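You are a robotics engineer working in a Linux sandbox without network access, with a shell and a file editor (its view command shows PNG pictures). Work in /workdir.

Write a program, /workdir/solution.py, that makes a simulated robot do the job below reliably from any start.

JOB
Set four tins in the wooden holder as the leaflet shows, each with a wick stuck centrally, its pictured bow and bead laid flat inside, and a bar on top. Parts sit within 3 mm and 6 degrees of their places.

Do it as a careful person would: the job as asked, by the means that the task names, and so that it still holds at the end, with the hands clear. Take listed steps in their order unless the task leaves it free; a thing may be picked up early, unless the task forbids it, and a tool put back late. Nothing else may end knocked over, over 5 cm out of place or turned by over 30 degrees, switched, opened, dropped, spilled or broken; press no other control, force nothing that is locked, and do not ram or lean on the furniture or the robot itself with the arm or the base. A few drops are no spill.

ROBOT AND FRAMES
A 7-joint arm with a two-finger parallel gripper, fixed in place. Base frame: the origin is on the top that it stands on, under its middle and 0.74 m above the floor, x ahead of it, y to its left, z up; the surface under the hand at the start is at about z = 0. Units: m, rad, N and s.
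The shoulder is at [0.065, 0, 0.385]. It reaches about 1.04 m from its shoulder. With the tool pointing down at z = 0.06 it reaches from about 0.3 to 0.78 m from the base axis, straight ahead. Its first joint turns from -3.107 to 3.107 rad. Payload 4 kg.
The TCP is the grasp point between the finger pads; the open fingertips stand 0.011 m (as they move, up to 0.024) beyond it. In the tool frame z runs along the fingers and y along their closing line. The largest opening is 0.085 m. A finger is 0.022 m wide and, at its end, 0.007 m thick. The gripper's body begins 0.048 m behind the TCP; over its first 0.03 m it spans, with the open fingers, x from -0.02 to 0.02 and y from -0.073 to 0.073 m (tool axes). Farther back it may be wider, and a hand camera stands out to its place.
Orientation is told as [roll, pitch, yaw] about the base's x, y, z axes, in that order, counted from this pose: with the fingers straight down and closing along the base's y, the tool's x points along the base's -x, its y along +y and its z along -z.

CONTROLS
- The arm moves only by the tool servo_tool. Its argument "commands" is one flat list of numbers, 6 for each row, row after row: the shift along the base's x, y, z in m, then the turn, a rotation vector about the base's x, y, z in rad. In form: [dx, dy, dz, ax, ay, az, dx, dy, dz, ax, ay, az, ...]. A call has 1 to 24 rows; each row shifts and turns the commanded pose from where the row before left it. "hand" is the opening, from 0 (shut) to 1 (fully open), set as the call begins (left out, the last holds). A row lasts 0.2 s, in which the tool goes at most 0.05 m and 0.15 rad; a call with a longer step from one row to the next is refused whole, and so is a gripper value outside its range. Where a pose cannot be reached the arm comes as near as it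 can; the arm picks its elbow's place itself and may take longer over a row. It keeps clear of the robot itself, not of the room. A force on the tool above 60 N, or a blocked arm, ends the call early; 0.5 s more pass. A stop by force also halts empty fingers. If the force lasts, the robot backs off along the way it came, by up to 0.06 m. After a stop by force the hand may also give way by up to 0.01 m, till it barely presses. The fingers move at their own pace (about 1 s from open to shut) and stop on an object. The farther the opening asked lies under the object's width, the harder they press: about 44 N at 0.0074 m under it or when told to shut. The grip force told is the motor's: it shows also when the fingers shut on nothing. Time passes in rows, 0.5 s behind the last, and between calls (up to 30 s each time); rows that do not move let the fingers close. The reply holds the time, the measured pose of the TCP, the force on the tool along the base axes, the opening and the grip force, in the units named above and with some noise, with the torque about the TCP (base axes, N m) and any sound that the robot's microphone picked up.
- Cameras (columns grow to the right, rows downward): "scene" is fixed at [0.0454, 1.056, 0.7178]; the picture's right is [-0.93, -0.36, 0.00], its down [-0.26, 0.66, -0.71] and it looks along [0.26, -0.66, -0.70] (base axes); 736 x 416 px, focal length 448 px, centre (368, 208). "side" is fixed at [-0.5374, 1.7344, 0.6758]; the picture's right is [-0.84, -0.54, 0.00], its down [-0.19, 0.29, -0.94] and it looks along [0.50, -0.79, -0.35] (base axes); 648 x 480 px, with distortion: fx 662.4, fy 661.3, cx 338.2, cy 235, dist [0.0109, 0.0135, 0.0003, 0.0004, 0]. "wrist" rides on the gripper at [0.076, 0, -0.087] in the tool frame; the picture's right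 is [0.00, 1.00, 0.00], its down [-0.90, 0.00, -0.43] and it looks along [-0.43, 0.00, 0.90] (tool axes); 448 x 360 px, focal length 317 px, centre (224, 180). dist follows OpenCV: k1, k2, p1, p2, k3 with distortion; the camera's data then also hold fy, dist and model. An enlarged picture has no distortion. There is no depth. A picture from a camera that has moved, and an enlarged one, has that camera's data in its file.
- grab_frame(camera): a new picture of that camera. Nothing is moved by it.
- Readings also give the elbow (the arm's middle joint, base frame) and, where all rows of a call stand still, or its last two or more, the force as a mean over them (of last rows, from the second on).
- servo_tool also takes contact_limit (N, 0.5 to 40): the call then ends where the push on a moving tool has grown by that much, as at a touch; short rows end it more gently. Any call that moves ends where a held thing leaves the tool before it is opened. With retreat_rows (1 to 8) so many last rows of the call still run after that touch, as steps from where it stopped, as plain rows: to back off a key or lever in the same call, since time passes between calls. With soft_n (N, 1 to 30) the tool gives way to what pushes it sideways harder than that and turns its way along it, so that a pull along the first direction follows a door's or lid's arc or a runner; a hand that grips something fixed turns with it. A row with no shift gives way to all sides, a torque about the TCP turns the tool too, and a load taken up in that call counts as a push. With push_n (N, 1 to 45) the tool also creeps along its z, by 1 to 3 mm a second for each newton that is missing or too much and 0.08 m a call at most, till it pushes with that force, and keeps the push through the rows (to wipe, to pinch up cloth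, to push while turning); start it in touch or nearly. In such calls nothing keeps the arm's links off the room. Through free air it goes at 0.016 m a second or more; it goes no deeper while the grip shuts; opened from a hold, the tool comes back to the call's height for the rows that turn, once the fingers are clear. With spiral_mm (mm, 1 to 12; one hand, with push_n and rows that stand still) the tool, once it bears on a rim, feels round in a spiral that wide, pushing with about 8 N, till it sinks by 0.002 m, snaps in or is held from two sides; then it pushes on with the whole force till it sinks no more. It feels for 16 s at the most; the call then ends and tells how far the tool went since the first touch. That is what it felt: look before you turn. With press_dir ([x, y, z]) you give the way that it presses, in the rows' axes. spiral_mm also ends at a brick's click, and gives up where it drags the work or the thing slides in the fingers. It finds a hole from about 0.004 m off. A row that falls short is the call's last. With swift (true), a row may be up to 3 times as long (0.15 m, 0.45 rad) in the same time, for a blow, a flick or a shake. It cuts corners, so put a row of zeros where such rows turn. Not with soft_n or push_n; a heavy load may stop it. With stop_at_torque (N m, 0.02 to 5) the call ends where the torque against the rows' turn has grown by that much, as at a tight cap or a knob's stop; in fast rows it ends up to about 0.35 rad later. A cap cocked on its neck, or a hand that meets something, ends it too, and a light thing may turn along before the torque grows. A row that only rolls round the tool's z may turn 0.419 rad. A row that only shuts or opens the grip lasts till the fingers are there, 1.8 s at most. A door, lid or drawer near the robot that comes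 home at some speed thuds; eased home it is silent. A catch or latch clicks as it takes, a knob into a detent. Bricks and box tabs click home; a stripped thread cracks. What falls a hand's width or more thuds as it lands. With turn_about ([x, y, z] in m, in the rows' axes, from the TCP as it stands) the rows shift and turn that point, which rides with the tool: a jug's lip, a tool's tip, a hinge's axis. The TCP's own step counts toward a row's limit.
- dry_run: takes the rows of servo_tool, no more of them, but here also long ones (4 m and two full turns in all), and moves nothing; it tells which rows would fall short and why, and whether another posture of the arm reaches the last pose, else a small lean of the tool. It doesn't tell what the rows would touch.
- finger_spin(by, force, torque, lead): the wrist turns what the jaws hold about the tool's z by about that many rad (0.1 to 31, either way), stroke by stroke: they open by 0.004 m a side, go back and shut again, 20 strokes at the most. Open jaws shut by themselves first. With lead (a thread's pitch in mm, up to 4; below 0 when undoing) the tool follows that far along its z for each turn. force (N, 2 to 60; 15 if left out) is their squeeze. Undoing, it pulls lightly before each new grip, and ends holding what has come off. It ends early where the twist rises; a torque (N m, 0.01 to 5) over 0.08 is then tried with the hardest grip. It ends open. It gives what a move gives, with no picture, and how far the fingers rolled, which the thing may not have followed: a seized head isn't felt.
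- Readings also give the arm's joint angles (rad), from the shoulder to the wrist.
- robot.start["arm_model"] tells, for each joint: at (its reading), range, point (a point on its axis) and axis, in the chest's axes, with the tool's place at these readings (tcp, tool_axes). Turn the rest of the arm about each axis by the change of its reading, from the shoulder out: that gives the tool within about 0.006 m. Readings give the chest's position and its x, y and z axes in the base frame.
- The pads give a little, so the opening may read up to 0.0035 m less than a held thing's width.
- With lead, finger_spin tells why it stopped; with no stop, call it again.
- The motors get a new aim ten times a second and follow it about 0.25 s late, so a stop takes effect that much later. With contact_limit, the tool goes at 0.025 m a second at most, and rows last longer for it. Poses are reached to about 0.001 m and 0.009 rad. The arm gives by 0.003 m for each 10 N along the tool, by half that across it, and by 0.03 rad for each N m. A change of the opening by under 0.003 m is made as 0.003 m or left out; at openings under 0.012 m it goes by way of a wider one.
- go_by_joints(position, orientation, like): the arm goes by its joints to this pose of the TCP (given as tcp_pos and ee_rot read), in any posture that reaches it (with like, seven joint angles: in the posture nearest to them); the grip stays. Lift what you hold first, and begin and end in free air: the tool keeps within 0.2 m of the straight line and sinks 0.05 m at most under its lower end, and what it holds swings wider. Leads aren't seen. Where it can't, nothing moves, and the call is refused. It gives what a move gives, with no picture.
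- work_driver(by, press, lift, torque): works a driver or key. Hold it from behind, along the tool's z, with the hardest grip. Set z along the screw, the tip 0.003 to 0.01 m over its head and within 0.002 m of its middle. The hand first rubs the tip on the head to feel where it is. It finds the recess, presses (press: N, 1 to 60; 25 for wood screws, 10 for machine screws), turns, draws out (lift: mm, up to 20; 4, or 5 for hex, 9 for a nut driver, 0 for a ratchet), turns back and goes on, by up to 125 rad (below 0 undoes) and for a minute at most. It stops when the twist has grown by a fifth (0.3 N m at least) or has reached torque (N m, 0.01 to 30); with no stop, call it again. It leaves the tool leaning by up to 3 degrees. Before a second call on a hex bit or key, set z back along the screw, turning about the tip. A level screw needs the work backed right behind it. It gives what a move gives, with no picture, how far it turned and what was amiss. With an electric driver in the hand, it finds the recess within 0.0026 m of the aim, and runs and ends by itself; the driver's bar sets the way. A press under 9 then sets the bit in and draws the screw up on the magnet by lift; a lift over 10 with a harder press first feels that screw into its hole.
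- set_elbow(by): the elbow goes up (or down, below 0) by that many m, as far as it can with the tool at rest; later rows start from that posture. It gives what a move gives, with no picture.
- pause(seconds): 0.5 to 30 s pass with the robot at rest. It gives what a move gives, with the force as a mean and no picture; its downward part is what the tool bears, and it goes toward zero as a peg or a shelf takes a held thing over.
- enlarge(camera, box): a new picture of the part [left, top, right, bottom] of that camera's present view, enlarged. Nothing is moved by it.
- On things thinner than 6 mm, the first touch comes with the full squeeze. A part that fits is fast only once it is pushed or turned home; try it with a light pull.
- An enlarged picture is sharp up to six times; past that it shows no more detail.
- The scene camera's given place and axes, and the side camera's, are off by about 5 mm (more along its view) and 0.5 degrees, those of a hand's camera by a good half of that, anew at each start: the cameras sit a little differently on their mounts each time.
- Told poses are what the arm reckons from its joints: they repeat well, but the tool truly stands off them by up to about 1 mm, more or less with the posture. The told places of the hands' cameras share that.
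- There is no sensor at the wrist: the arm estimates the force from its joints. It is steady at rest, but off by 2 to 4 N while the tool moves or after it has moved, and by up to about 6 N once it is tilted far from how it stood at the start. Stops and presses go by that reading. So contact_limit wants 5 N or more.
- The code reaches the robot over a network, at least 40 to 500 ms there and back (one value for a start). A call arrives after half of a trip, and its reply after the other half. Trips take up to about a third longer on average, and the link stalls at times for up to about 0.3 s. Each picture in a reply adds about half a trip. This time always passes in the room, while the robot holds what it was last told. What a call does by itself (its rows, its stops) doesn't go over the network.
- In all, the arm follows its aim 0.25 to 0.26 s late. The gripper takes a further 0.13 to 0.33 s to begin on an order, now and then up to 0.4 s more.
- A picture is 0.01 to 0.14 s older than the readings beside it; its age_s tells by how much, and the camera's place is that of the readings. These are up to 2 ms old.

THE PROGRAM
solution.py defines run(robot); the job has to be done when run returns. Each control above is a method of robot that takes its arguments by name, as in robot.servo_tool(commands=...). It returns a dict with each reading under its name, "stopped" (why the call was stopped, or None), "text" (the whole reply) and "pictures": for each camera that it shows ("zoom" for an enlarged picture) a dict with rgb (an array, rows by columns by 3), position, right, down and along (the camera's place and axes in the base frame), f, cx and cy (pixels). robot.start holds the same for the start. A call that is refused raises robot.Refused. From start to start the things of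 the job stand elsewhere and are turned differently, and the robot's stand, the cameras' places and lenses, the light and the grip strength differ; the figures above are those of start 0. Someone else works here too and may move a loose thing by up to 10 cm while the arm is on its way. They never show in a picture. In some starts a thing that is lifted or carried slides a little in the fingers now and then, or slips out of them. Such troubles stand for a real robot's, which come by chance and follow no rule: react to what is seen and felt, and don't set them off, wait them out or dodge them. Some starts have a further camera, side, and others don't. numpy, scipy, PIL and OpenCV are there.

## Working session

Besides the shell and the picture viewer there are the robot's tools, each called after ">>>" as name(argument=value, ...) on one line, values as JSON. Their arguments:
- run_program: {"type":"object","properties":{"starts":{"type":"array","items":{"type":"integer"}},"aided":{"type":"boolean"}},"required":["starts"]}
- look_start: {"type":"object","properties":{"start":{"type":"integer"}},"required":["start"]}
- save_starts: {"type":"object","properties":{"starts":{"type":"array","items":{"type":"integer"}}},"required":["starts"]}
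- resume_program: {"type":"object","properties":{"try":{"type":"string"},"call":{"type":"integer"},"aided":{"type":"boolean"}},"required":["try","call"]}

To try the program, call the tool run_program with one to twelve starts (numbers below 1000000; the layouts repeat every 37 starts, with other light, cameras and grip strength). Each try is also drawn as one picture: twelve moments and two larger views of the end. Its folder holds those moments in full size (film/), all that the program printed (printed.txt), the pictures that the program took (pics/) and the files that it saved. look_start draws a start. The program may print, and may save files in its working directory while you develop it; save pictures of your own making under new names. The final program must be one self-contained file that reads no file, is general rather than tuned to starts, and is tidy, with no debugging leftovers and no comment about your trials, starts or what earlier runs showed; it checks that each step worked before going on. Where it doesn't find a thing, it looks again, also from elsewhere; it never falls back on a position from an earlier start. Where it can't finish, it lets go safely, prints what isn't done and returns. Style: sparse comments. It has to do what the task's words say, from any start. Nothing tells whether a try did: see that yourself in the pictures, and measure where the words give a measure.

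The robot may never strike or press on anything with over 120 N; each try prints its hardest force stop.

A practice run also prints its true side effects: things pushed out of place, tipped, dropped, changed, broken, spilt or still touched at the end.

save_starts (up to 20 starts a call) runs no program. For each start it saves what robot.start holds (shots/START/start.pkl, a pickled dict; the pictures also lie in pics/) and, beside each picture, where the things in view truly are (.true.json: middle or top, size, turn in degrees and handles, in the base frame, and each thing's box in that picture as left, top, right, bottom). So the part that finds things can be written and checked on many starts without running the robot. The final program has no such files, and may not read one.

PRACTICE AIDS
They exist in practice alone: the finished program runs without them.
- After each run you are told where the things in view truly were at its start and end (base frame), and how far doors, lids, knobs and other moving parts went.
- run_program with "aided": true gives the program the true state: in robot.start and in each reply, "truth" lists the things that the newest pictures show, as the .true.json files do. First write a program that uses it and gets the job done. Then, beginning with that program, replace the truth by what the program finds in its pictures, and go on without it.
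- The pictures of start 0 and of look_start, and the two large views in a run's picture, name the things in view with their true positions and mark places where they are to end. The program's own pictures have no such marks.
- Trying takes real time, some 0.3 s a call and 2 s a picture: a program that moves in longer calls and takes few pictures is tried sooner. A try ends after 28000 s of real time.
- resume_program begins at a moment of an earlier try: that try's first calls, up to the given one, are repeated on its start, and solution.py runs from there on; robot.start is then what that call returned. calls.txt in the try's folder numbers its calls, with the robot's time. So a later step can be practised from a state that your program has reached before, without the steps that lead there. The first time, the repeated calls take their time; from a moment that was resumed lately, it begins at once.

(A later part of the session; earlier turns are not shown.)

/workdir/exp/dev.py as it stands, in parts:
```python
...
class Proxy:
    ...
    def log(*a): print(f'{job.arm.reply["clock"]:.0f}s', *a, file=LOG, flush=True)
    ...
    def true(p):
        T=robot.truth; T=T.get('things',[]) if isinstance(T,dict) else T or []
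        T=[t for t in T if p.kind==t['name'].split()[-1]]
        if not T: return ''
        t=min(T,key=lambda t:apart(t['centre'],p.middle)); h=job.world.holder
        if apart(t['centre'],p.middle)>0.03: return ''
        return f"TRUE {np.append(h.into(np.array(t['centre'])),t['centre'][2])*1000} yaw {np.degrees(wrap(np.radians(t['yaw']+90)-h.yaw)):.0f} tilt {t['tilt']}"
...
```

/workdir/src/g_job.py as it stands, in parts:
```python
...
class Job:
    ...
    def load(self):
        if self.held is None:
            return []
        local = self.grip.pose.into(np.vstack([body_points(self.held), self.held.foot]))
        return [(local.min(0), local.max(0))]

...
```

```bash
cd /workdir && SKIP='glide|feel|look #|STOP|took' ./cl 094 14 1950 4000 150 | grep -v "^ " | grep -v "^[0-9]*s I .*t0$" | head -60; echo; SKIP='glide|feel|look #|STOP|took' ./cl 094 18 270 2300 150 | grep -v "^ " | sed 's/ m0\.[0-9]*//g; s/ cost.*//' | head -130
```

```text
1955s W withdraw 1 ('tin', 'wick', 'bow', 'bead', 'bar')
2042s STOCK 1043 
2059s W press_again 1 
2080s lifts True
2088s W centre 1 
2138s W examined bow [-230.32 87.33 0. ] yaw -109.1 sc 0.86 flat False [0. 0. 1.] TRUE [-230.54 86.19 4. ] yaw 71 tilt 180
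2138s PLAN None bow [-230.32 87.33 0. ] yaw -109.1 sc 0.86 cost 0.0 direct False twist -0.42 w 0.032
2163s parked
2176s W examined bow [-239.39 60.69 0. ] yaw -150.2 sc 0.88 flat False [0. 0. 1.] TRUE [-239.57 60.19 4. ] yaw 30 tilt 180
2176s PLAN None bow [-239.39 60.69 0. ] yaw -150.2 sc 0.88 cost -1.5 direct False rights True lean [-18. 31. 0.] twist -0.9 w 0.032
2209s parked
2224s W examined bow [-219.61 73.79 0. ] yaw -148.9 sc 0.94 flat True [0. 0. 1.] TRUE [-220.56 73.18 4. ] yaw -149 tilt 0
2224s PLAN 1 bow [-219.61 73.79 0. ] yaw -148.9 sc 0.94 cost 0.0 twist -1.09 w 0.032
!! bow 2 in row 3: the held thing left the tool
2300s STOCK 1170 
2342s W examined bow [-218.37 72.93 0. ] yaw -148.7 sc 0.93 flat True [0. 0. 1.] TRUE [-219.56 72.18 4. ] yaw -149 tilt 0
2342s PLAN 1 bow [-218.37 72.93 0. ] yaw -148.7 sc 0.93 cost 0.0 twist 2.06 w 0.032
2389s I #266 1 | tin [0.29 0.04] m0.10 t0 | wick [-1.78 0.53] m0.71 t0 | bow [10.41 -0.08] -0.3 m0.56 t6
2389s W push 1 8.08
2423s W examined bead [-159.24 19.7 0. ] yaw -156.9 sc 0.93 flat False [0. 0. 1.] TRUE [-159.6 19.13 7. ] yaw 35 tilt 0
2423s W stood True 35 tilt 0
2423s PLAN 1 bead [-159.24 19.7 0. ] yaw -156.9 sc 0.93 cost 0.0 twist 0.03 w 0.022
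2463s I #277 1 | tin [-0.14 -0.56] m0.19 t0 | wick [-2.22 -0.04] m0.74 t0 | bow [11.07 -0.73] 1.2 m0.76 t0 | bead [-15.95 -2.43] minf t38
2463s W withdraw 1 ('bead',)
2463s PLAN None bead [30.05 40.57 8. ] yaw -0.0 sc 0.93 cost 0.0 direct False lean [ 0. -4. 0.] twist -1.11 w 0.0172
2492s parked
2515s W examined bead [-158.94 19.83 0. ] yaw 90.0 sc 0.93 flat False [0. 0. 1.] TRUE [-159.6 19.13 7. ] yaw 40 tilt 38
2531s W roll True [-0.78 3.63 0. ] 0 tilt 38
2551s W examined bead [-160.51 24.3 0. ] yaw 90.0 sc 0.93 flat False [0. 0. 1.] TRUE [-160.6 23.13 7. ] yaw 34 tilt 0
2551s W stood True 34 tilt 0
2551s PLAN 1 bead [-160.51 24.3 0. ] yaw 90.0 sc 0.93 cost 0.0 twist 0.03 w 0.022
2605s PLAN 2 bead [ 47.38 -189.05 4. ] yaw -95.3 sc 0.83 cost 0.0 twist 0.35 w 0.022
2645s PLAN 3 bead [ 5.2 -192.38 4. ] yaw -126.6 sc 0.83 cost 0.0 twist 0.01 w 0.022
2683s I #301 3 | tin [-0.1 0.44] m0.15 t0 | wick [-1.78 0.2 ] m0.60 t0 | bow [12.02 1.49] 1.9 m1.11 | bead [-13.84 0.47] m0.44
2683s W withdraw 3 ('bead',)
2683s PLAN None bead [-59.84 -42.53 8. ] yaw -0.0 sc 0.92 cost 0.0 direct False lean [-0. -4. 0.] twist -1.35 w 0.0172
2712s parked
2717s I #304 3 | tin [-0.12 0.47] m0.16 t0 | wick [-1.82 0.21] m0.61 t0 | bow [12.01 1.51] 2.0 m1.11
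2717s W drag 3 
2741s I #306 3 | tin [-0.13 0.44] m0.15 t0 | wick [-1.81 0.16] m0.61 t0 | bow [11.97 -0.56] 0.2 m1.07
2741s W drag 3 
2763s I #308 3 | tin [-0.11 0.43] m0.15 t0 | wick [-1.76 0.16] m0.59 t0 | bow [12.12 0.84] 0.2 m1.06
2763s W drag 3 
2786s I #310 3 | tin [-0.33 0.41] m0.18 t0 | wick [-1.99 0.1 ] m0.67 t0 | bow [11.11 -0.04] 0.4 m0.83
2786s W press_again 3 
2807s lifts True
2817s I #314 3 | tin [-0.2 0.27] m0.11 t0 | wick [-1.85 -0.05] m0.62 t0 | bow [11.31 1.09] 5.1 m0.88
2817s W push 3 8.14
2846s I #317 3 | tin [-0.12 0.05] m0.04 t0 | wick [-1.75 -0.3 ] m0.59 t0 | bow [12.49 0.8 ] 3.3 m1.19
2846s W drag 3 
2868s I #319 3 | tin [-0.23 -0.16] m0.09 t0 | wick [-1.89 -0.53] m0.65 t0 | bow [11.18 -0.75] 0.2 m0.83
2868s W press_again 3 
2896s lifts True
2906s I #323 3 | tin [-0.2 -0.3] m0.12 t0 | wick [-1.87 -0.3 ] m0.63 t0 | bow [11.4 -1.37] -0.9 m0.94
2925s W examined bead [-158.85 -41.32 0. ] yaw 90.0 sc 0.92 flat False [0. 0. 1.] 
2925s W stood True 
2925s PLAN 3 bead [-158.85 -41.32 0. ] yaw 90.0 sc 0.92 cost 0.0 twist 0.04 w 0.022
2966s I #331 3 | tin [-0.09 -0.11] m0.05 t0 | wick [-1.9 -0.38] m0.64 t0 | bow [11.49 -1.2 ] -1.0 m0.93 | bead [-14.42 0.12] m0.61
2966s PLAN 0 bar [145.82 15.85 0. ] yaw 107.3 sc 0.99 cost 0.0 twist 0.86 w 0.026
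3010s I #337 0 | tin [-0.25 -0.09] m0.09 t0 | wick [-2.13 -0.89] m0.77 t0 | bow [11.24 -0.59] 1.7 m0.85 t0 | bead [-13.96 0.42] m0.47 t0 | bar [-2.41 

302s I #15 3 | tin [ 0.29 -0.68] t0
302s PLAN 0 wick [ 80.83 -110.75 0. ] yaw 0.0 ax [0. 0.01 1. ] sc 0.86
370s lifts False
392s lifts True
401s I #32 0 | tin [-0.86 0.45] t0 | wick [-3.06 1.5 ] m1.14
401s W centre 0 
447s I #38 0 | tin [ 0.24 -0.13] t0 | wick [-2. 1.01]
447s PLAN 1 wick [-102.93 -210.97 6.5 ] yaw 0.0 ax [0. 0. 1.] sc 0.87
497s lifts False
540s lifts False
607s lifts True
616s I #68 1 | tin [-0.58 0.03] t0 | wick [-2.9 0.8] m1.00 t0
616s W centre 1 
635s I #72 1 | tin [ 0.36 -0.33] t0 | wick [-1.95 0.49] t0
635s PLAN 2 wick [ 100.08 -201.71 4.14] yaw 0.1 ax [ 1. 0. -0.07] sc 0.80
646s PLAN 2 wick [ 100.04 -201.89 6.66] yaw -0.0 ax [ 1. -0. -0.09] sc 0.81
675s parked
675s PLAN 2 wick [-199.98 -67. 7.5 ] yaw 90.0 ax [ 0. 0.99 -0.12] sc 0.92
682s PLAN 2 wick [-199.59 -67.36 7.13] yaw 89.5 ax [ 0.01 1. -0.09] sc 0.87
720s parked
720s PLAN 2 wick [-200. -60. 0.] yaw -150.0 ax [0. 0. 1.] sc 0.93
758s lifts False
786s lifts True
798s I #93 2 | tin [0.01 0.45] t0 | wick [-1.8 0.74] t0
798s PLAN 3 wick [ -61.59 -238.5 6.66] yaw -89.5 ax [ 0.01 -1. 0.01] sc 0.77
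810s PLAN 3 wick [ -61.67 -237.89 7.07] yaw -89.6 ax [ 0.01 -1. -0.02] sc 0.91
840s parked
840s PLAN 3 wick [-263.37 -93.51 7.5 ] yaw 30.0 ax [ 0.86 0.5 -0.12] sc 1.00
848s PLAN 3 wick [-263.91 -93.82 6.79] yaw 29.5 ax [ 0.86 0.49 -0.11] sc 0.92
884s parked
884s PLAN 3 wick [-260. -80. 0.] yaw -90.0 ax [0. 0. 1.] sc 0.98
935s lifts True
944s I #109 3 | tin [-0.03 -0.64] t0 | wick [-1.41 -0.67] t0
944s PLAN 0 bow [ 56.77 -152.81 4. ] yaw 0.5 sc 0.87
980s I #114 0 | tin [0.59 0.01] t0 | wick [-1.75 0.9 ] | bow [10.77 0.06] -0.7 t5
980s W push 0 7.3
998s I #117 0 | tin [0.7 0.02] t0 | wick [-1.65 0.92] | bow [12.84 0.08] -0.6 m1.24 t0
998s W drag 0 
1022s I #119 0 | tin [0.52 0.08] t0 | wick [-1.84 0.92] | bow [11.38 -0.58] -0.6 t0
1022s W press_again 0 
1050s lifts True
1059s I #123 0 | tin [ 0.05 -0.3 ] t0 | wick [-2.24 0.55] | bow [10.93 -0.85] -0.2 t0
1059s PLAN 1 bow [ 15.02 -153.01 4. ] yaw 10.0 sc 0.85
1091s I #128 1 | tin [0.41 0.29] t0 | wick [-1.99 0.91] t0 | bow [11.76 0.49] -1.5 t0
1091s PLAN 2 bow [ -69. -153.11 4. ] yaw -15.0 sc 0.88
1124s I #133 2 | tin [ 0.32 -0.24] t0 | wick [-1.59 0.13] t0 | bow [ 9.91 -0.08] 0.1 t6
1124s W push 2 7.66
1154s I #136 2 | tin [ 0.21 -0.24] t0 | wick [-1.64 0.08] t0 | bow [11.52 -0.07] -0.1 t0
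1154s PLAN 3 bow [ -27.08 -153.08 4. ] yaw 20.1 sc 0.87
1193s I #141 3 | tin [ 0.26 -0.82] t0 | wick [-1.32 -1.02] t0 | bow [10.48 -0.95] -0.6
1193s W centre 3 
1228s I #147 3 | tin [-0.65 -0.05] t0 | wick [-2.05 -0.04] t0 | bow [ 9.96 -0.62] -0.6
1228s W push 3 7.78
1247s I #150 3 | tin [-0.64 -0.02] t0 | wick [-2.09 -0.05] t0 | bow [12.13 -0.72] -1.0 m1.24
1247s W drag 3 
1273s I #152 3 | tin [-0.4 -0.08] t0 | wick [-1.99 -0.26] t0 | bow [11.22 -0.3 ] -0.9
1273s W press_again 3 
1303s lifts True
1311s I #156 3 | tin [-0.07 0.67] t0 | wick [-1.43 0.72] t0 | bow [12.16 0.64] -1.0 m1.05
1311s W drag 3 
1332s I #158 3 | tin [-0.07 0.58] t0 | wick [-1.79 0.54] t0 | bow [11.35 0.31] -0.7
1332s W press_again 3 
1357s lifts True
1366s I #162 3 | tin [0.44 0.63] t0 | wick [-1.29 0.59] t0 | bow [11.94 0.35] -0.8
1366s W drag 3 
1386s I #164 3 | tin [0.51 0.59] t0 | wick [-1.19 0.54] t0 | bow [11.97 -0.24] -0.7
1386s W drag 3 
1410s I #166 3 | tin [0.13 0.49] t0 | wick [-1.6 0.41] t0 | bow [11.52 -0.09] -0.5
1410s W press_again 3 
1431s lifts True
1440s I #170 3 | tin [-0.04 0.11] t0 | wick [-1.75 0.08] t0 | bow [11.36 -0.39] -0.5
1440s PLAN 0 bead [ -68.91 -199.02 4. ] yaw -149.5 sc 0.91
1474s I #175 0 | tin [-0.08 -0.16] t0 | wick [-2.38 0.69] | bow [10.81 -0.7 ] -0.4 t0 | bead [-14.73 0.01] t0
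1474s PLAN 1 bead [ -26.99 -199. 4. ] yaw -158.2 sc 0.86
!! bead 2: INJECTED drop
1565s STOCK 823 
1582s I #178 1 | tin [0.23 0.31] t0 | wick [-2. 1.16] t0 | bow [11.59 0.52] -1.4 t0
!! bead 2: no bead was found
1664s STOCK 884 
1681s I #180 0 LITTER | tin [0.5 0.6] t0 | wick [-1.84 1.63] | bow [14.17 3.5 ] 11.8 m2.03 t4 | bead [ 3.58 16.68] minf t25
1681s W tip_out 0 
1681s PLAN None tin [-45.5 43.6 6. ] yaw 0.0 sc 1.00
1700s W withdraw 0 ('tin', 'wick', 'bow', 'bead', 'bar')
1795s STOCK 962 
1813s I #182 0 | tin [0.32 0.72] t0 | wick [-1.8 1.72]
1813s W press_again 0 
1852s lifts True
1863s I #186 0 | tin [0.26 0.65] t0 | wick [-1.55 2.13]
1866s I #188 1 | tin [0.36 0.28] t0 | wick [-2.06 0.99] t0 | bow [11.72 0.48] -1.5 t0
1870s I #190 2 | tin [ 0.43 -0.23] t0 | wick [-1.52 -0.06] t0 | bow [11.77 -0.11] -0.2 t0
1874s I #192 3 | tin [-0.04 0.07] t0 | wick [-1.76 0.08] t0 | bow [11.37 -0.41] -0.4
1890s W examined bow [-147.22 102.79 0. ] yaw -43.0 sc 0.88 flat True [0. 0. 1.] TRUE [-147.35 103.05 4. ] yaw -43 tilt 0
1890s PLAN 0 bow [-147.22 102.79 0. ] yaw -43.0 sc 0.88
!! bow 1: the bow has stayed in the fingers
1938s parked
1943s I #200 0 | tin [0.45 0.5 ] t0 | wick [-1.27 2.26]
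1943s W centre 0 
1986s I #206 0 | tin [-0.48 -0.16] t0 | wick [-1.83 2.18]
2002s W examined bow [-180.06 99.83 0. ] yaw -89.9 sc 0.90 flat True [0. 0. 1.] TRUE [-180.35 100.03 4. ] yaw -90 tilt 0
2002s PLAN 0 bow [-180.06 99.83 0. ] yaw -89.9 sc 0.90
!! bow 1: the grip on a bow failed
2084s STOCK 1118 
2102s I #212 0 | tin [-0.55 -0.22] t0 | wick [-1.84 2.22]
2102s W withdraw 0 ('wick',)
2102s PLAN 0 wick [-47.84 45.22 8. ] yaw 0.0 ax [0. 0. 1.] sc 1.00
2144s lifts False
2184s lifts True
2192s I #229 0 | tin [-0.27 0.76] t0 | wick [-1.96 0.29]
2213s W examined bow [-258.43 92.11 0. ] yaw -96.6 sc 0.92 flat True [0. 0. 1.] TRUE [-258.34 91.98 4. ] yaw -97 tilt 0
2213s PLAN 0 bow [-258.43 92.11 0. ] yaw -96.6 sc 0.92
2253s I #237 0 | tin [0.37 0.79] t0 | wick [-1.38 0.25] | bow [11.07 1.63] 0.4 t5
2253s W centre 0 
2277s I #242 0 | tin [-0.13 0.18] t0 | wick [-1.88 -0.35] | bow [10.65 1.22] 0.5 t5
2277s W push 0 8.28
```

```bash
cd /workdir && python - <<'E'
import re,glob,numpy as np,collections
D=[]
for f in glob.glob('runs/*/log.txt'):
    for l in open(f):
        if 'INSPECT' in l and 'bow' in l:
            w=re.search(r'wick \[\s*(\S+)\s+(\S+?)\s*\]',l); b=re.search(r'bow \[\s*(\S+)\s+(\S+?)\s*\] (\S+) m\S+ s\S+ t(\d+)',l)
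            if w and b:
                d=np.hypot(float(b[1])-float(w[1]),float(b[2])-float(w[2])); D.append((round(d*5)/5,int(b[4])))
C=collections.defaultdict(collections.Counter)
for d,t in D: C[d][t]+=1
for d in sorted(C): 
    if d<13.7: print(d,dict(C[d]))
E
ls shots/0; python - <<'E'
import json,glob
f=glob.glob('/workdir/shots/0/**/*scene*.true.json',recursive=True)[0]
T=json.load(open(f)); T=T['things'] if isinstance(T,dict) and 'things' in T else T
print(type(T)); 
for t in (T if isinstance(T,list) else T.values()):
    if 'bow' in str(t)[:60]: print(t); break
E
```

```text
10.4 {5: 1}
10.8 {5: 2, 0: 1, 6: 1}
11.0 {6: 2}
11.2 {5: 1}
11.4 {6: 4}
11.6 {6: 6, 0: 3, 5: 2}
11.8 {6: 11, 0: 3}
12.0 {6: 20, 5: 1, 0: 2}
12.2 {6: 10, 5: 11, 0: 3}
12.4 {6: 7, 5: 9, 0: 1}
12.6 {5: 22, 0: 12, 6: 2}
12.8 {5: 13, 0: 30, 4: 1}
13.0 {5: 8, 0: 73}
13.2 {0: 226, 5: 1}
13.4 {0: 178}
13.6 {0: 106}
pics
start.pkl
<class 'list'>
{'name': 'puffy black bow', 'centre': [0.251, 0.247, 0.008], 'size': [0.023, 0.013, 0.008], 'yaw': -80.0, 'tilt': 0, 'foot_top_z': [0.004, 0.012], 'box': [407, 167, 413, 174]}
```

View /workdir/start0/pics/000_scene.png

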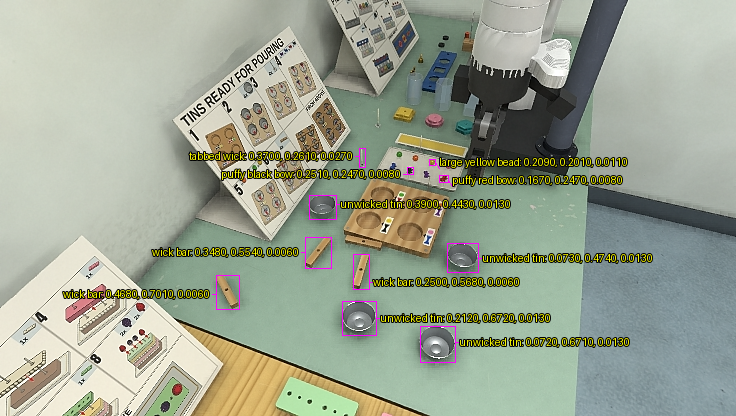

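```bash
cd /workdir && cat > stats.py <<'E'
import re,glob,numpy as np,collections,sys
np.set_printoptions(suppress=True,precision=2,linewidth=200)
def parse(l):
    P={}
    for m in re.finditer(r'\| (\w+) \[\s*(\S+)\s+(\S+?)\s*\] (\S+) m(\S+) s(\S+)( t\d+)?',l):
        P[m[1]]=np.array([float(m[2]),float(m[3]),float(m[4]),float(m[5]),int(m[7][2:]) if m[7] else -1])
    return P
def events(runs):
    for f in sorted(sum([glob.glob(f'runs/{r}_start*/log.txt') for r in runs],[])):
        last={};acts=[]
        for l in open(f):
            m=re.search(r'PLAN (\S+) (\w+)',l)
            if m: acts.append(m[2] if m[1]!='None' else 'park')
            m=re.search(r' W (\w+)',l)
            if m: acts.append(m[1])
            if 'lifts' in l: acts.append('L'+l.split()[-1][0])
            if l.startswith('!!'): acts.append('!!')
            m=re.search(r'INSPECT #\d+ (\d)',l)
            if m:
                P=parse(l);k=int(m[1]); yield f.split('/')[1],l.split()[0],k,acts,last.get(k,{}),P; last[k]=P;acts=[]
E
python - <<'E'
from stats import *
R=['070','071','077','082','088','094']
for r in R:
    E=list(events([r]))
    W=[(a,P) for f,t,k,a,B,P in E if 'wick' in a and 'wick' in P and 'wick' not in B and '!!' not in a]
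    if W:
        d=np.array([[*(P['wick'][:2]-P['tin'][:2]),*P['tin'][:2],a.count('LF')] for a,P in W]); print(r,'wick n',len(d),'rel',d[:,:2].mean(0),d[:,:2].std(0),'tin',d[:,2:4].mean(0),d[:,2:4].std(0),'fails',collections.Counter(d[:,4].astype(int).tolist()))
for r in R:
    E=list(events([r]))
    d=np.array([[*(P['bow'][:2]-P['tin'][:2]),P['bow'][2],*(P['tin'][:2]-B['tin'][:2])] for f,t,k,a,B,P in E if a and a[-1]=='bow' and 'bow' in P and 'bow' not in B and 'tin' in B])
    if len(d): print(r,'bow n',len(d),np.median(d,0),d.std(0))
for r in R:
    E=list(events([r]))
    d=np.array([[*(P['bow'][:2]-P['tin'][:2]-B['bow'][:2]+B['tin'][:2]),*(P['tin'][:2]-B['tin'][:2]),*(P['bead'][:2]-P['tin'][:2]),P['bead'][3]>5] for f,t,k,a,B,P in E if a and a[-1]=='bead' and 'bead' in P and 'bead' not in B and 'bow' in B and 'bow' in P])
    if len(d): print(r,'bead n',len(d),'bow moved>0.4',(np.hypot(d[:,0],d[:,1])>0.4).sum(),'tin moved>0.4',(np.hypot(d[:,2],d[:,3])>0.4).sum(),'tipped',d[:,6].sum(),'pos',np.median(d[:,4:6],0),d[d[:,6]==0][:,4:6].std(0)); 
    if r in('088','094'): print(d[np.hypot(d[:,0],d[:,1])>0.4])
E
```

```text
070 wick n 24 rel [-1.74  0.35] [0.34 0.52] tin [0.14 0.08] [0.34 0.34] fails Counter({0: 22, 1: 1, 2: 1})
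071 wick n 16 rel [-1.7  -0.04] [0.28 0.54] tin [-0.11 -0.03] [0.31 0.36] fails Counter({0: 16})
077 wick n 24 rel [-1.72  0.1 ] [0.26 0.51] tin [-0.09  0.05] [0.33 0.4 ] fails Counter({0: 20, 1: 3, 3: 1})
082 wick n 23 rel [-2.05  0.16] [0.28 0.54] tin [0.17 0.14] [0.34 0.36] fails Counter({0: 20, 3: 1, 2: 1, 1: 1})
088 wick n 25 rel [-2.05  0.21] [0.22 0.55] tin [0.23 0.05] [0.43 0.39] fails Counter({0: 18, 1: 5, 2: 2})
094 wick n 21 rel [-1.88 -0.09] [0.49 1.35] tin [0.   0.11] [0.45 0.44] fails Counter({0: 14, 1: 5, 2: 2})
070 bow n 24 [10.26 -0.03 -0.15  0.11 -0.1 ] [0.48 0.31 2.13 0.22 0.32]
071 bow n 16 [10.47  0.04  0.15  0.17 -0.07] [0.56 0.38 1.5  0.22 0.26]
077 bow n 21 [10.37  0.05  0.    0.08  0.06] [ 1.13  1.09 37.63  0.25  0.33]
082 bow n 20 [10.43  0.15  0.3   0.12  0.05] [0.58 0.27 1.55 0.29 0.35]
088 bow n 23 [ 9.97  0.11 -0.3   0.06  0.06] [0.62 0.47 1.12 0.26 0.46]
094 bow n 14 [10.2   0.   -0.05  0.3   0.16] [0.62 0.4  1.36 0.23 0.41]
070 bead n 41 bow moved>0.4 9 tin moved>0.4 6 tipped 8.0 pos [-14.18  -0.03] [0.48 0.86]
071 bead n 29 bow moved>0.4 10 tin moved>0.4 11 tipped 5.0 pos [-14.47  -0.02] [0.75 0.58]
077 bead n 63 bow moved>0.4 10 tin moved>0.4 18 tipped 32.0 pos [-14.28   0.07] [0.87 0.9 ]
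082 bead n 20 bow moved>0.4 7 tin moved>0.4 6 tipped 6.0 pos [-14.54   0.18] [0.76 0.68]
088 bead n 37 bow moved>0.4 11 tin moved>0.4 13 tipped 4.0 pos [-14.38   0.39] [0.7 0.6]
[[  0.46   0.25   0.05  -0.06 -13.63  -0.69   0.  ]
 [  0.62   0.41  -0.04  -0.02 -14.26   0.7    0.  ]
 [  0.2    0.47  -0.23   0.58 -15.18   0.57   0.  ]
 [  0.71   0.55   0.03   0.   -14.08   0.52   0.  ]
 [ -0.44  -0.21   0.29  -0.01 -14.5    0.81   0.  ]
 [  0.19   0.37   0.21   0.21 -14.85   0.66   0.  ]
 [  0.37  -0.26  -0.5    0.11 -15.78  -3.48   1.  ]
 [ -0.03   0.59  -0.22   0.76 -13.44   0.24   0.  ]
 [  0.85  -0.5   -0.08  -0.46 -14.26  -0.06   0.  ]
 [  0.39   0.58   0.17   0.47 -14.7    0.76   0.  ]
 [  0.59  -0.31   0.01   0.01 -14.08   0.15   0.  ]]
094 bead n 26 bow moved>0.4 11 tin moved>0.4 7 tipped 8.0 pos [-14.32   0.13] [0.42 0.4 ]
[[  0.73  -0.51   0.26  -0.18 -14.12  -0.18   0.  ]
 [  0.5    0.87   0.25   0.67 -13.74   0.03   0.  ]
 [  0.83   0.66  -0.02   0.02 -14.51  -0.02   0.  ]
 [  0.18   0.62   0.04   0.16 -16.     0.53   1.  ]
 [  0.35   0.45  -0.02   0.9  -15.8   -2.09   1.  ]
 [  0.3   -0.54  -0.17  -0.15 -15.81   3.88   1.  ]
 [  0.12   0.49   0.03   0.06 -14.66   0.56   0.  ]
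 [  0.34  -0.26   0.28   0.05 -13.69  -0.2    0.  ]
 [  0.18  -0.75  -0.06   0.01 -15.9   -2.05   1.  ]
 [  0.29  -0.47  -0.27   0.63 -15.82   1.93   1.  ]
 [  0.09   0.81  -0.08   0.63 -13.6    0.5    0.  ]]
```

```bash
cd /workdir && ls runs | tr '\n' ' ' | cut -c1-1800; echo; ls runs/094_start14 | grep -v state_ | head -20; ls pics | head -80 | tr '\n' ' '; ls *.md *.txt 2>/dev/null; ls exp | tr '\n' ' '
```

```text
002_start1 003_start2 004_start0 005_start0 006_start0 007_start0 008_start0 009_start0 010_start0 011_start0 012_start0 013_start0 014_start0 015_start0 016_start0 017_start16 017_start7 018_start15 018_start16 018_start18 018_start7 019_start0 020_start0 020_start2 020_start5 021_start0 021_start2 021_start5 022_start0 022_start2 022_start5 023_start0 023_start2 023_start5 024_start0 024_start2 024_start5 025_start2 026_start2 027_start0 028_start0 029_start0 030_start0 031_start0 032_start0 032_start2 033_start0 034_start0 035_start0 036_start0 037_start0 038_start0 038_start1 038_start2 038_start3 038_start4 038_start5 039_start5 040_start5 041_start5 042_start4 043_start0 043_start1 043_start2 043_start3 043_start4 043_start5 043_start6 043_start7 043_start8 043_start9 044_start3 045_start3 046_start3 047_start3 048_start3 049_start3 050_start3 051_start3 052_start3 053_start3 054_start3 055_start3 056_start3 057_start3 058_start3 059_start3 060_start3 061_start3 062_start3 063_start3 064_start3 065_start3 066_start8 067_start8 068_start8 069_start8 070_start10 070_start2 070_start3 070_start5 070_start6 070_start8 071_start0 071_start1 071_start11 071_start4 071_start7 071_start9 072_start4 073_start4 074_start4 075_start4 076_start4 077_start12 077_start13 077_start14 077_start15 077_start16 077_start17 078_start16 079_start17 080_start17 081_start17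 082_start13 082_start14 082_start16 082_start17 082_start18 082_start19 083_start14 084_start16 085_start19 086_start18 087_start18 088_start1 088_start14 088_start16 088_start19 088_start2 088_start4 089_start1 090_start1 091_start2 092_start2 093_start2 094_start14 094_start16 094_start18 094_start19 094_start4 094_start7 

calls.txt
film
film.png
log.txt
pics
printed.txt
solution.py
survey1.pkl
survey10.pkl
survey2.pkl
survey3.pkl
survey4.pkl
survey5.pkl
survey6.pkl
survey7.pkl
survey8.pkl
survey9.pkl
trace.txt
views.pkl
leaf6.png m.png m2.png m9.png b1.py b2.py bead.py bead2.py bead3.py bead4.py bias.py bond.py cont.py d1.py dev.py drag.py fine.py flip.py gl.py leaf.py lobes.py lobes2.py push.py r1.py r2.py roll.py spy.py stick.py survey.py tell.py touch.py turn.py v.py w2.py w3.py w4.py w5.py watch.py wk.py x1.py x2.py x3.py x4.py 
```

```bash
cd /workdir && grep -h -i "bow.*tilt" runs/0[0-5]*/log.txt runs/0[0-5]*/printed.txt 2>/dev/null | grep -E "tilt.? *:? *([4-9]|1[0-9])\b" | cut -c1-200 | head -40
```

```text
692s   look #48 bow [-36.62  42.58   8.  ] yaw 0.2 sc 0.92 d [-0.28 -0.1 ] 0.2 TRUE [-35.88  42.49  13.  ] yaw -0 tilt 8
733s   look #51 bow [55.19 43.49  8.  ] yaw 0.2 sc 0.97 d [-0.23  0.64] 0.2 TRUE [56.12 43.45 13.  ] yaw -0 tilt 8
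809s   look #55 bow [ 56.16 -42.99   8.  ] yaw -0.3 sc 0.90 d [0.73 0.63] -0.3 TRUE [ 57.09 -43.55  13.  ] yaw -0 tilt 7
814s   look #56 bow [ -26.44 -153.09    4.  ] yaw 20.0 sc 0.90 d [ 0.54 -0.22] -0.2 TRUE [ 57.09 -43.55  13.  ] yaw -0 tilt 7
845s   look #57 bow [-159.87  -20.04    0.  ] yaw 89.9 sc 0.90 d [ 0.13 -0.04] -0.1 TRUE [-35.88  42.49  13.  ] yaw -0 tilt 8
859s   look #58 bow [-36.21 -42.79  71.84] yaw -0.3 sc 0.77 d [-0.34 -0.08] -0.1 TRUE [-35.88  42.49  13.  ] yaw -0 tilt 8
873s   look #59 bow [-36.08 -42.3    8.  ] yaw -3.0 sc 0.90 d [0.16 0.59] -3.0 TRUE [-35.88  42.49  13.  ] yaw -0 tilt 8
933s   look #6 bow [-36.57  43.06   8.  ] yaw 0.3 sc 0.93 d [0.06 0.48] 0.1 TRUE [-35.88  42.49  13.  ] yaw -0 tilt 8
986s   look #13 bow [55.67 42.48  8.  ] yaw -2.4 sc 0.94 d [ 0.48 -1.01] -2.6 TRUE [57.12 42.45 13.  ] yaw -2 tilt 8
1032s   look #20 bow [ 56.75 -43.51   8.  ] yaw -1.0 sc 0.87 d [ 0.58 -0.52] -0.7 TRUE [ 57.09 -43.55  13.  ] yaw -1 tilt 6
1092s   look #27 bow [-35.47 -42.31   8.  ] yaw -3.7 sc 0.92 d [ 0.6  -0.01] -0.7 TRUE [-35.88  42.49  13.  ] yaw -0 tilt 8
701s TOP bow [-35.9   42.99] -0.3 0.89 TRUE [-35.88  42.49  13.  ] yaw -0 tilt 7
751s TOP bow [56.76 42.37] 1.2 0.96 TRUE [57.12 42.45 13.  ] yaw 1 tilt 7
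836s   look #14 bow [-36.69 -43.2   72.09] yaw -0.1 sc 0.80 d [ 0.34 -0.02] -0.2 TRUE [-35.88  42.49  13.  ] yaw -0 tilt 7
{'stopped': None, 'text': 'would fall short: row 1, 2, 3, 4 (row 1: joint 4 at its end (1 is at the shoulder); short by 0.016 m and 0.0 rad; no clear posture reaches the last pose from here)', 'would 
{'stopped': None, 'text': 'every row is in reach', 'every row is in reach': '', 'truth': [{'name': 'unwicked tin', 'centre': [0.281, 0.357, 0.019], 'size': [0.057, 0.057, 0.026], 'yaw': -130.0, 'tilt'
```

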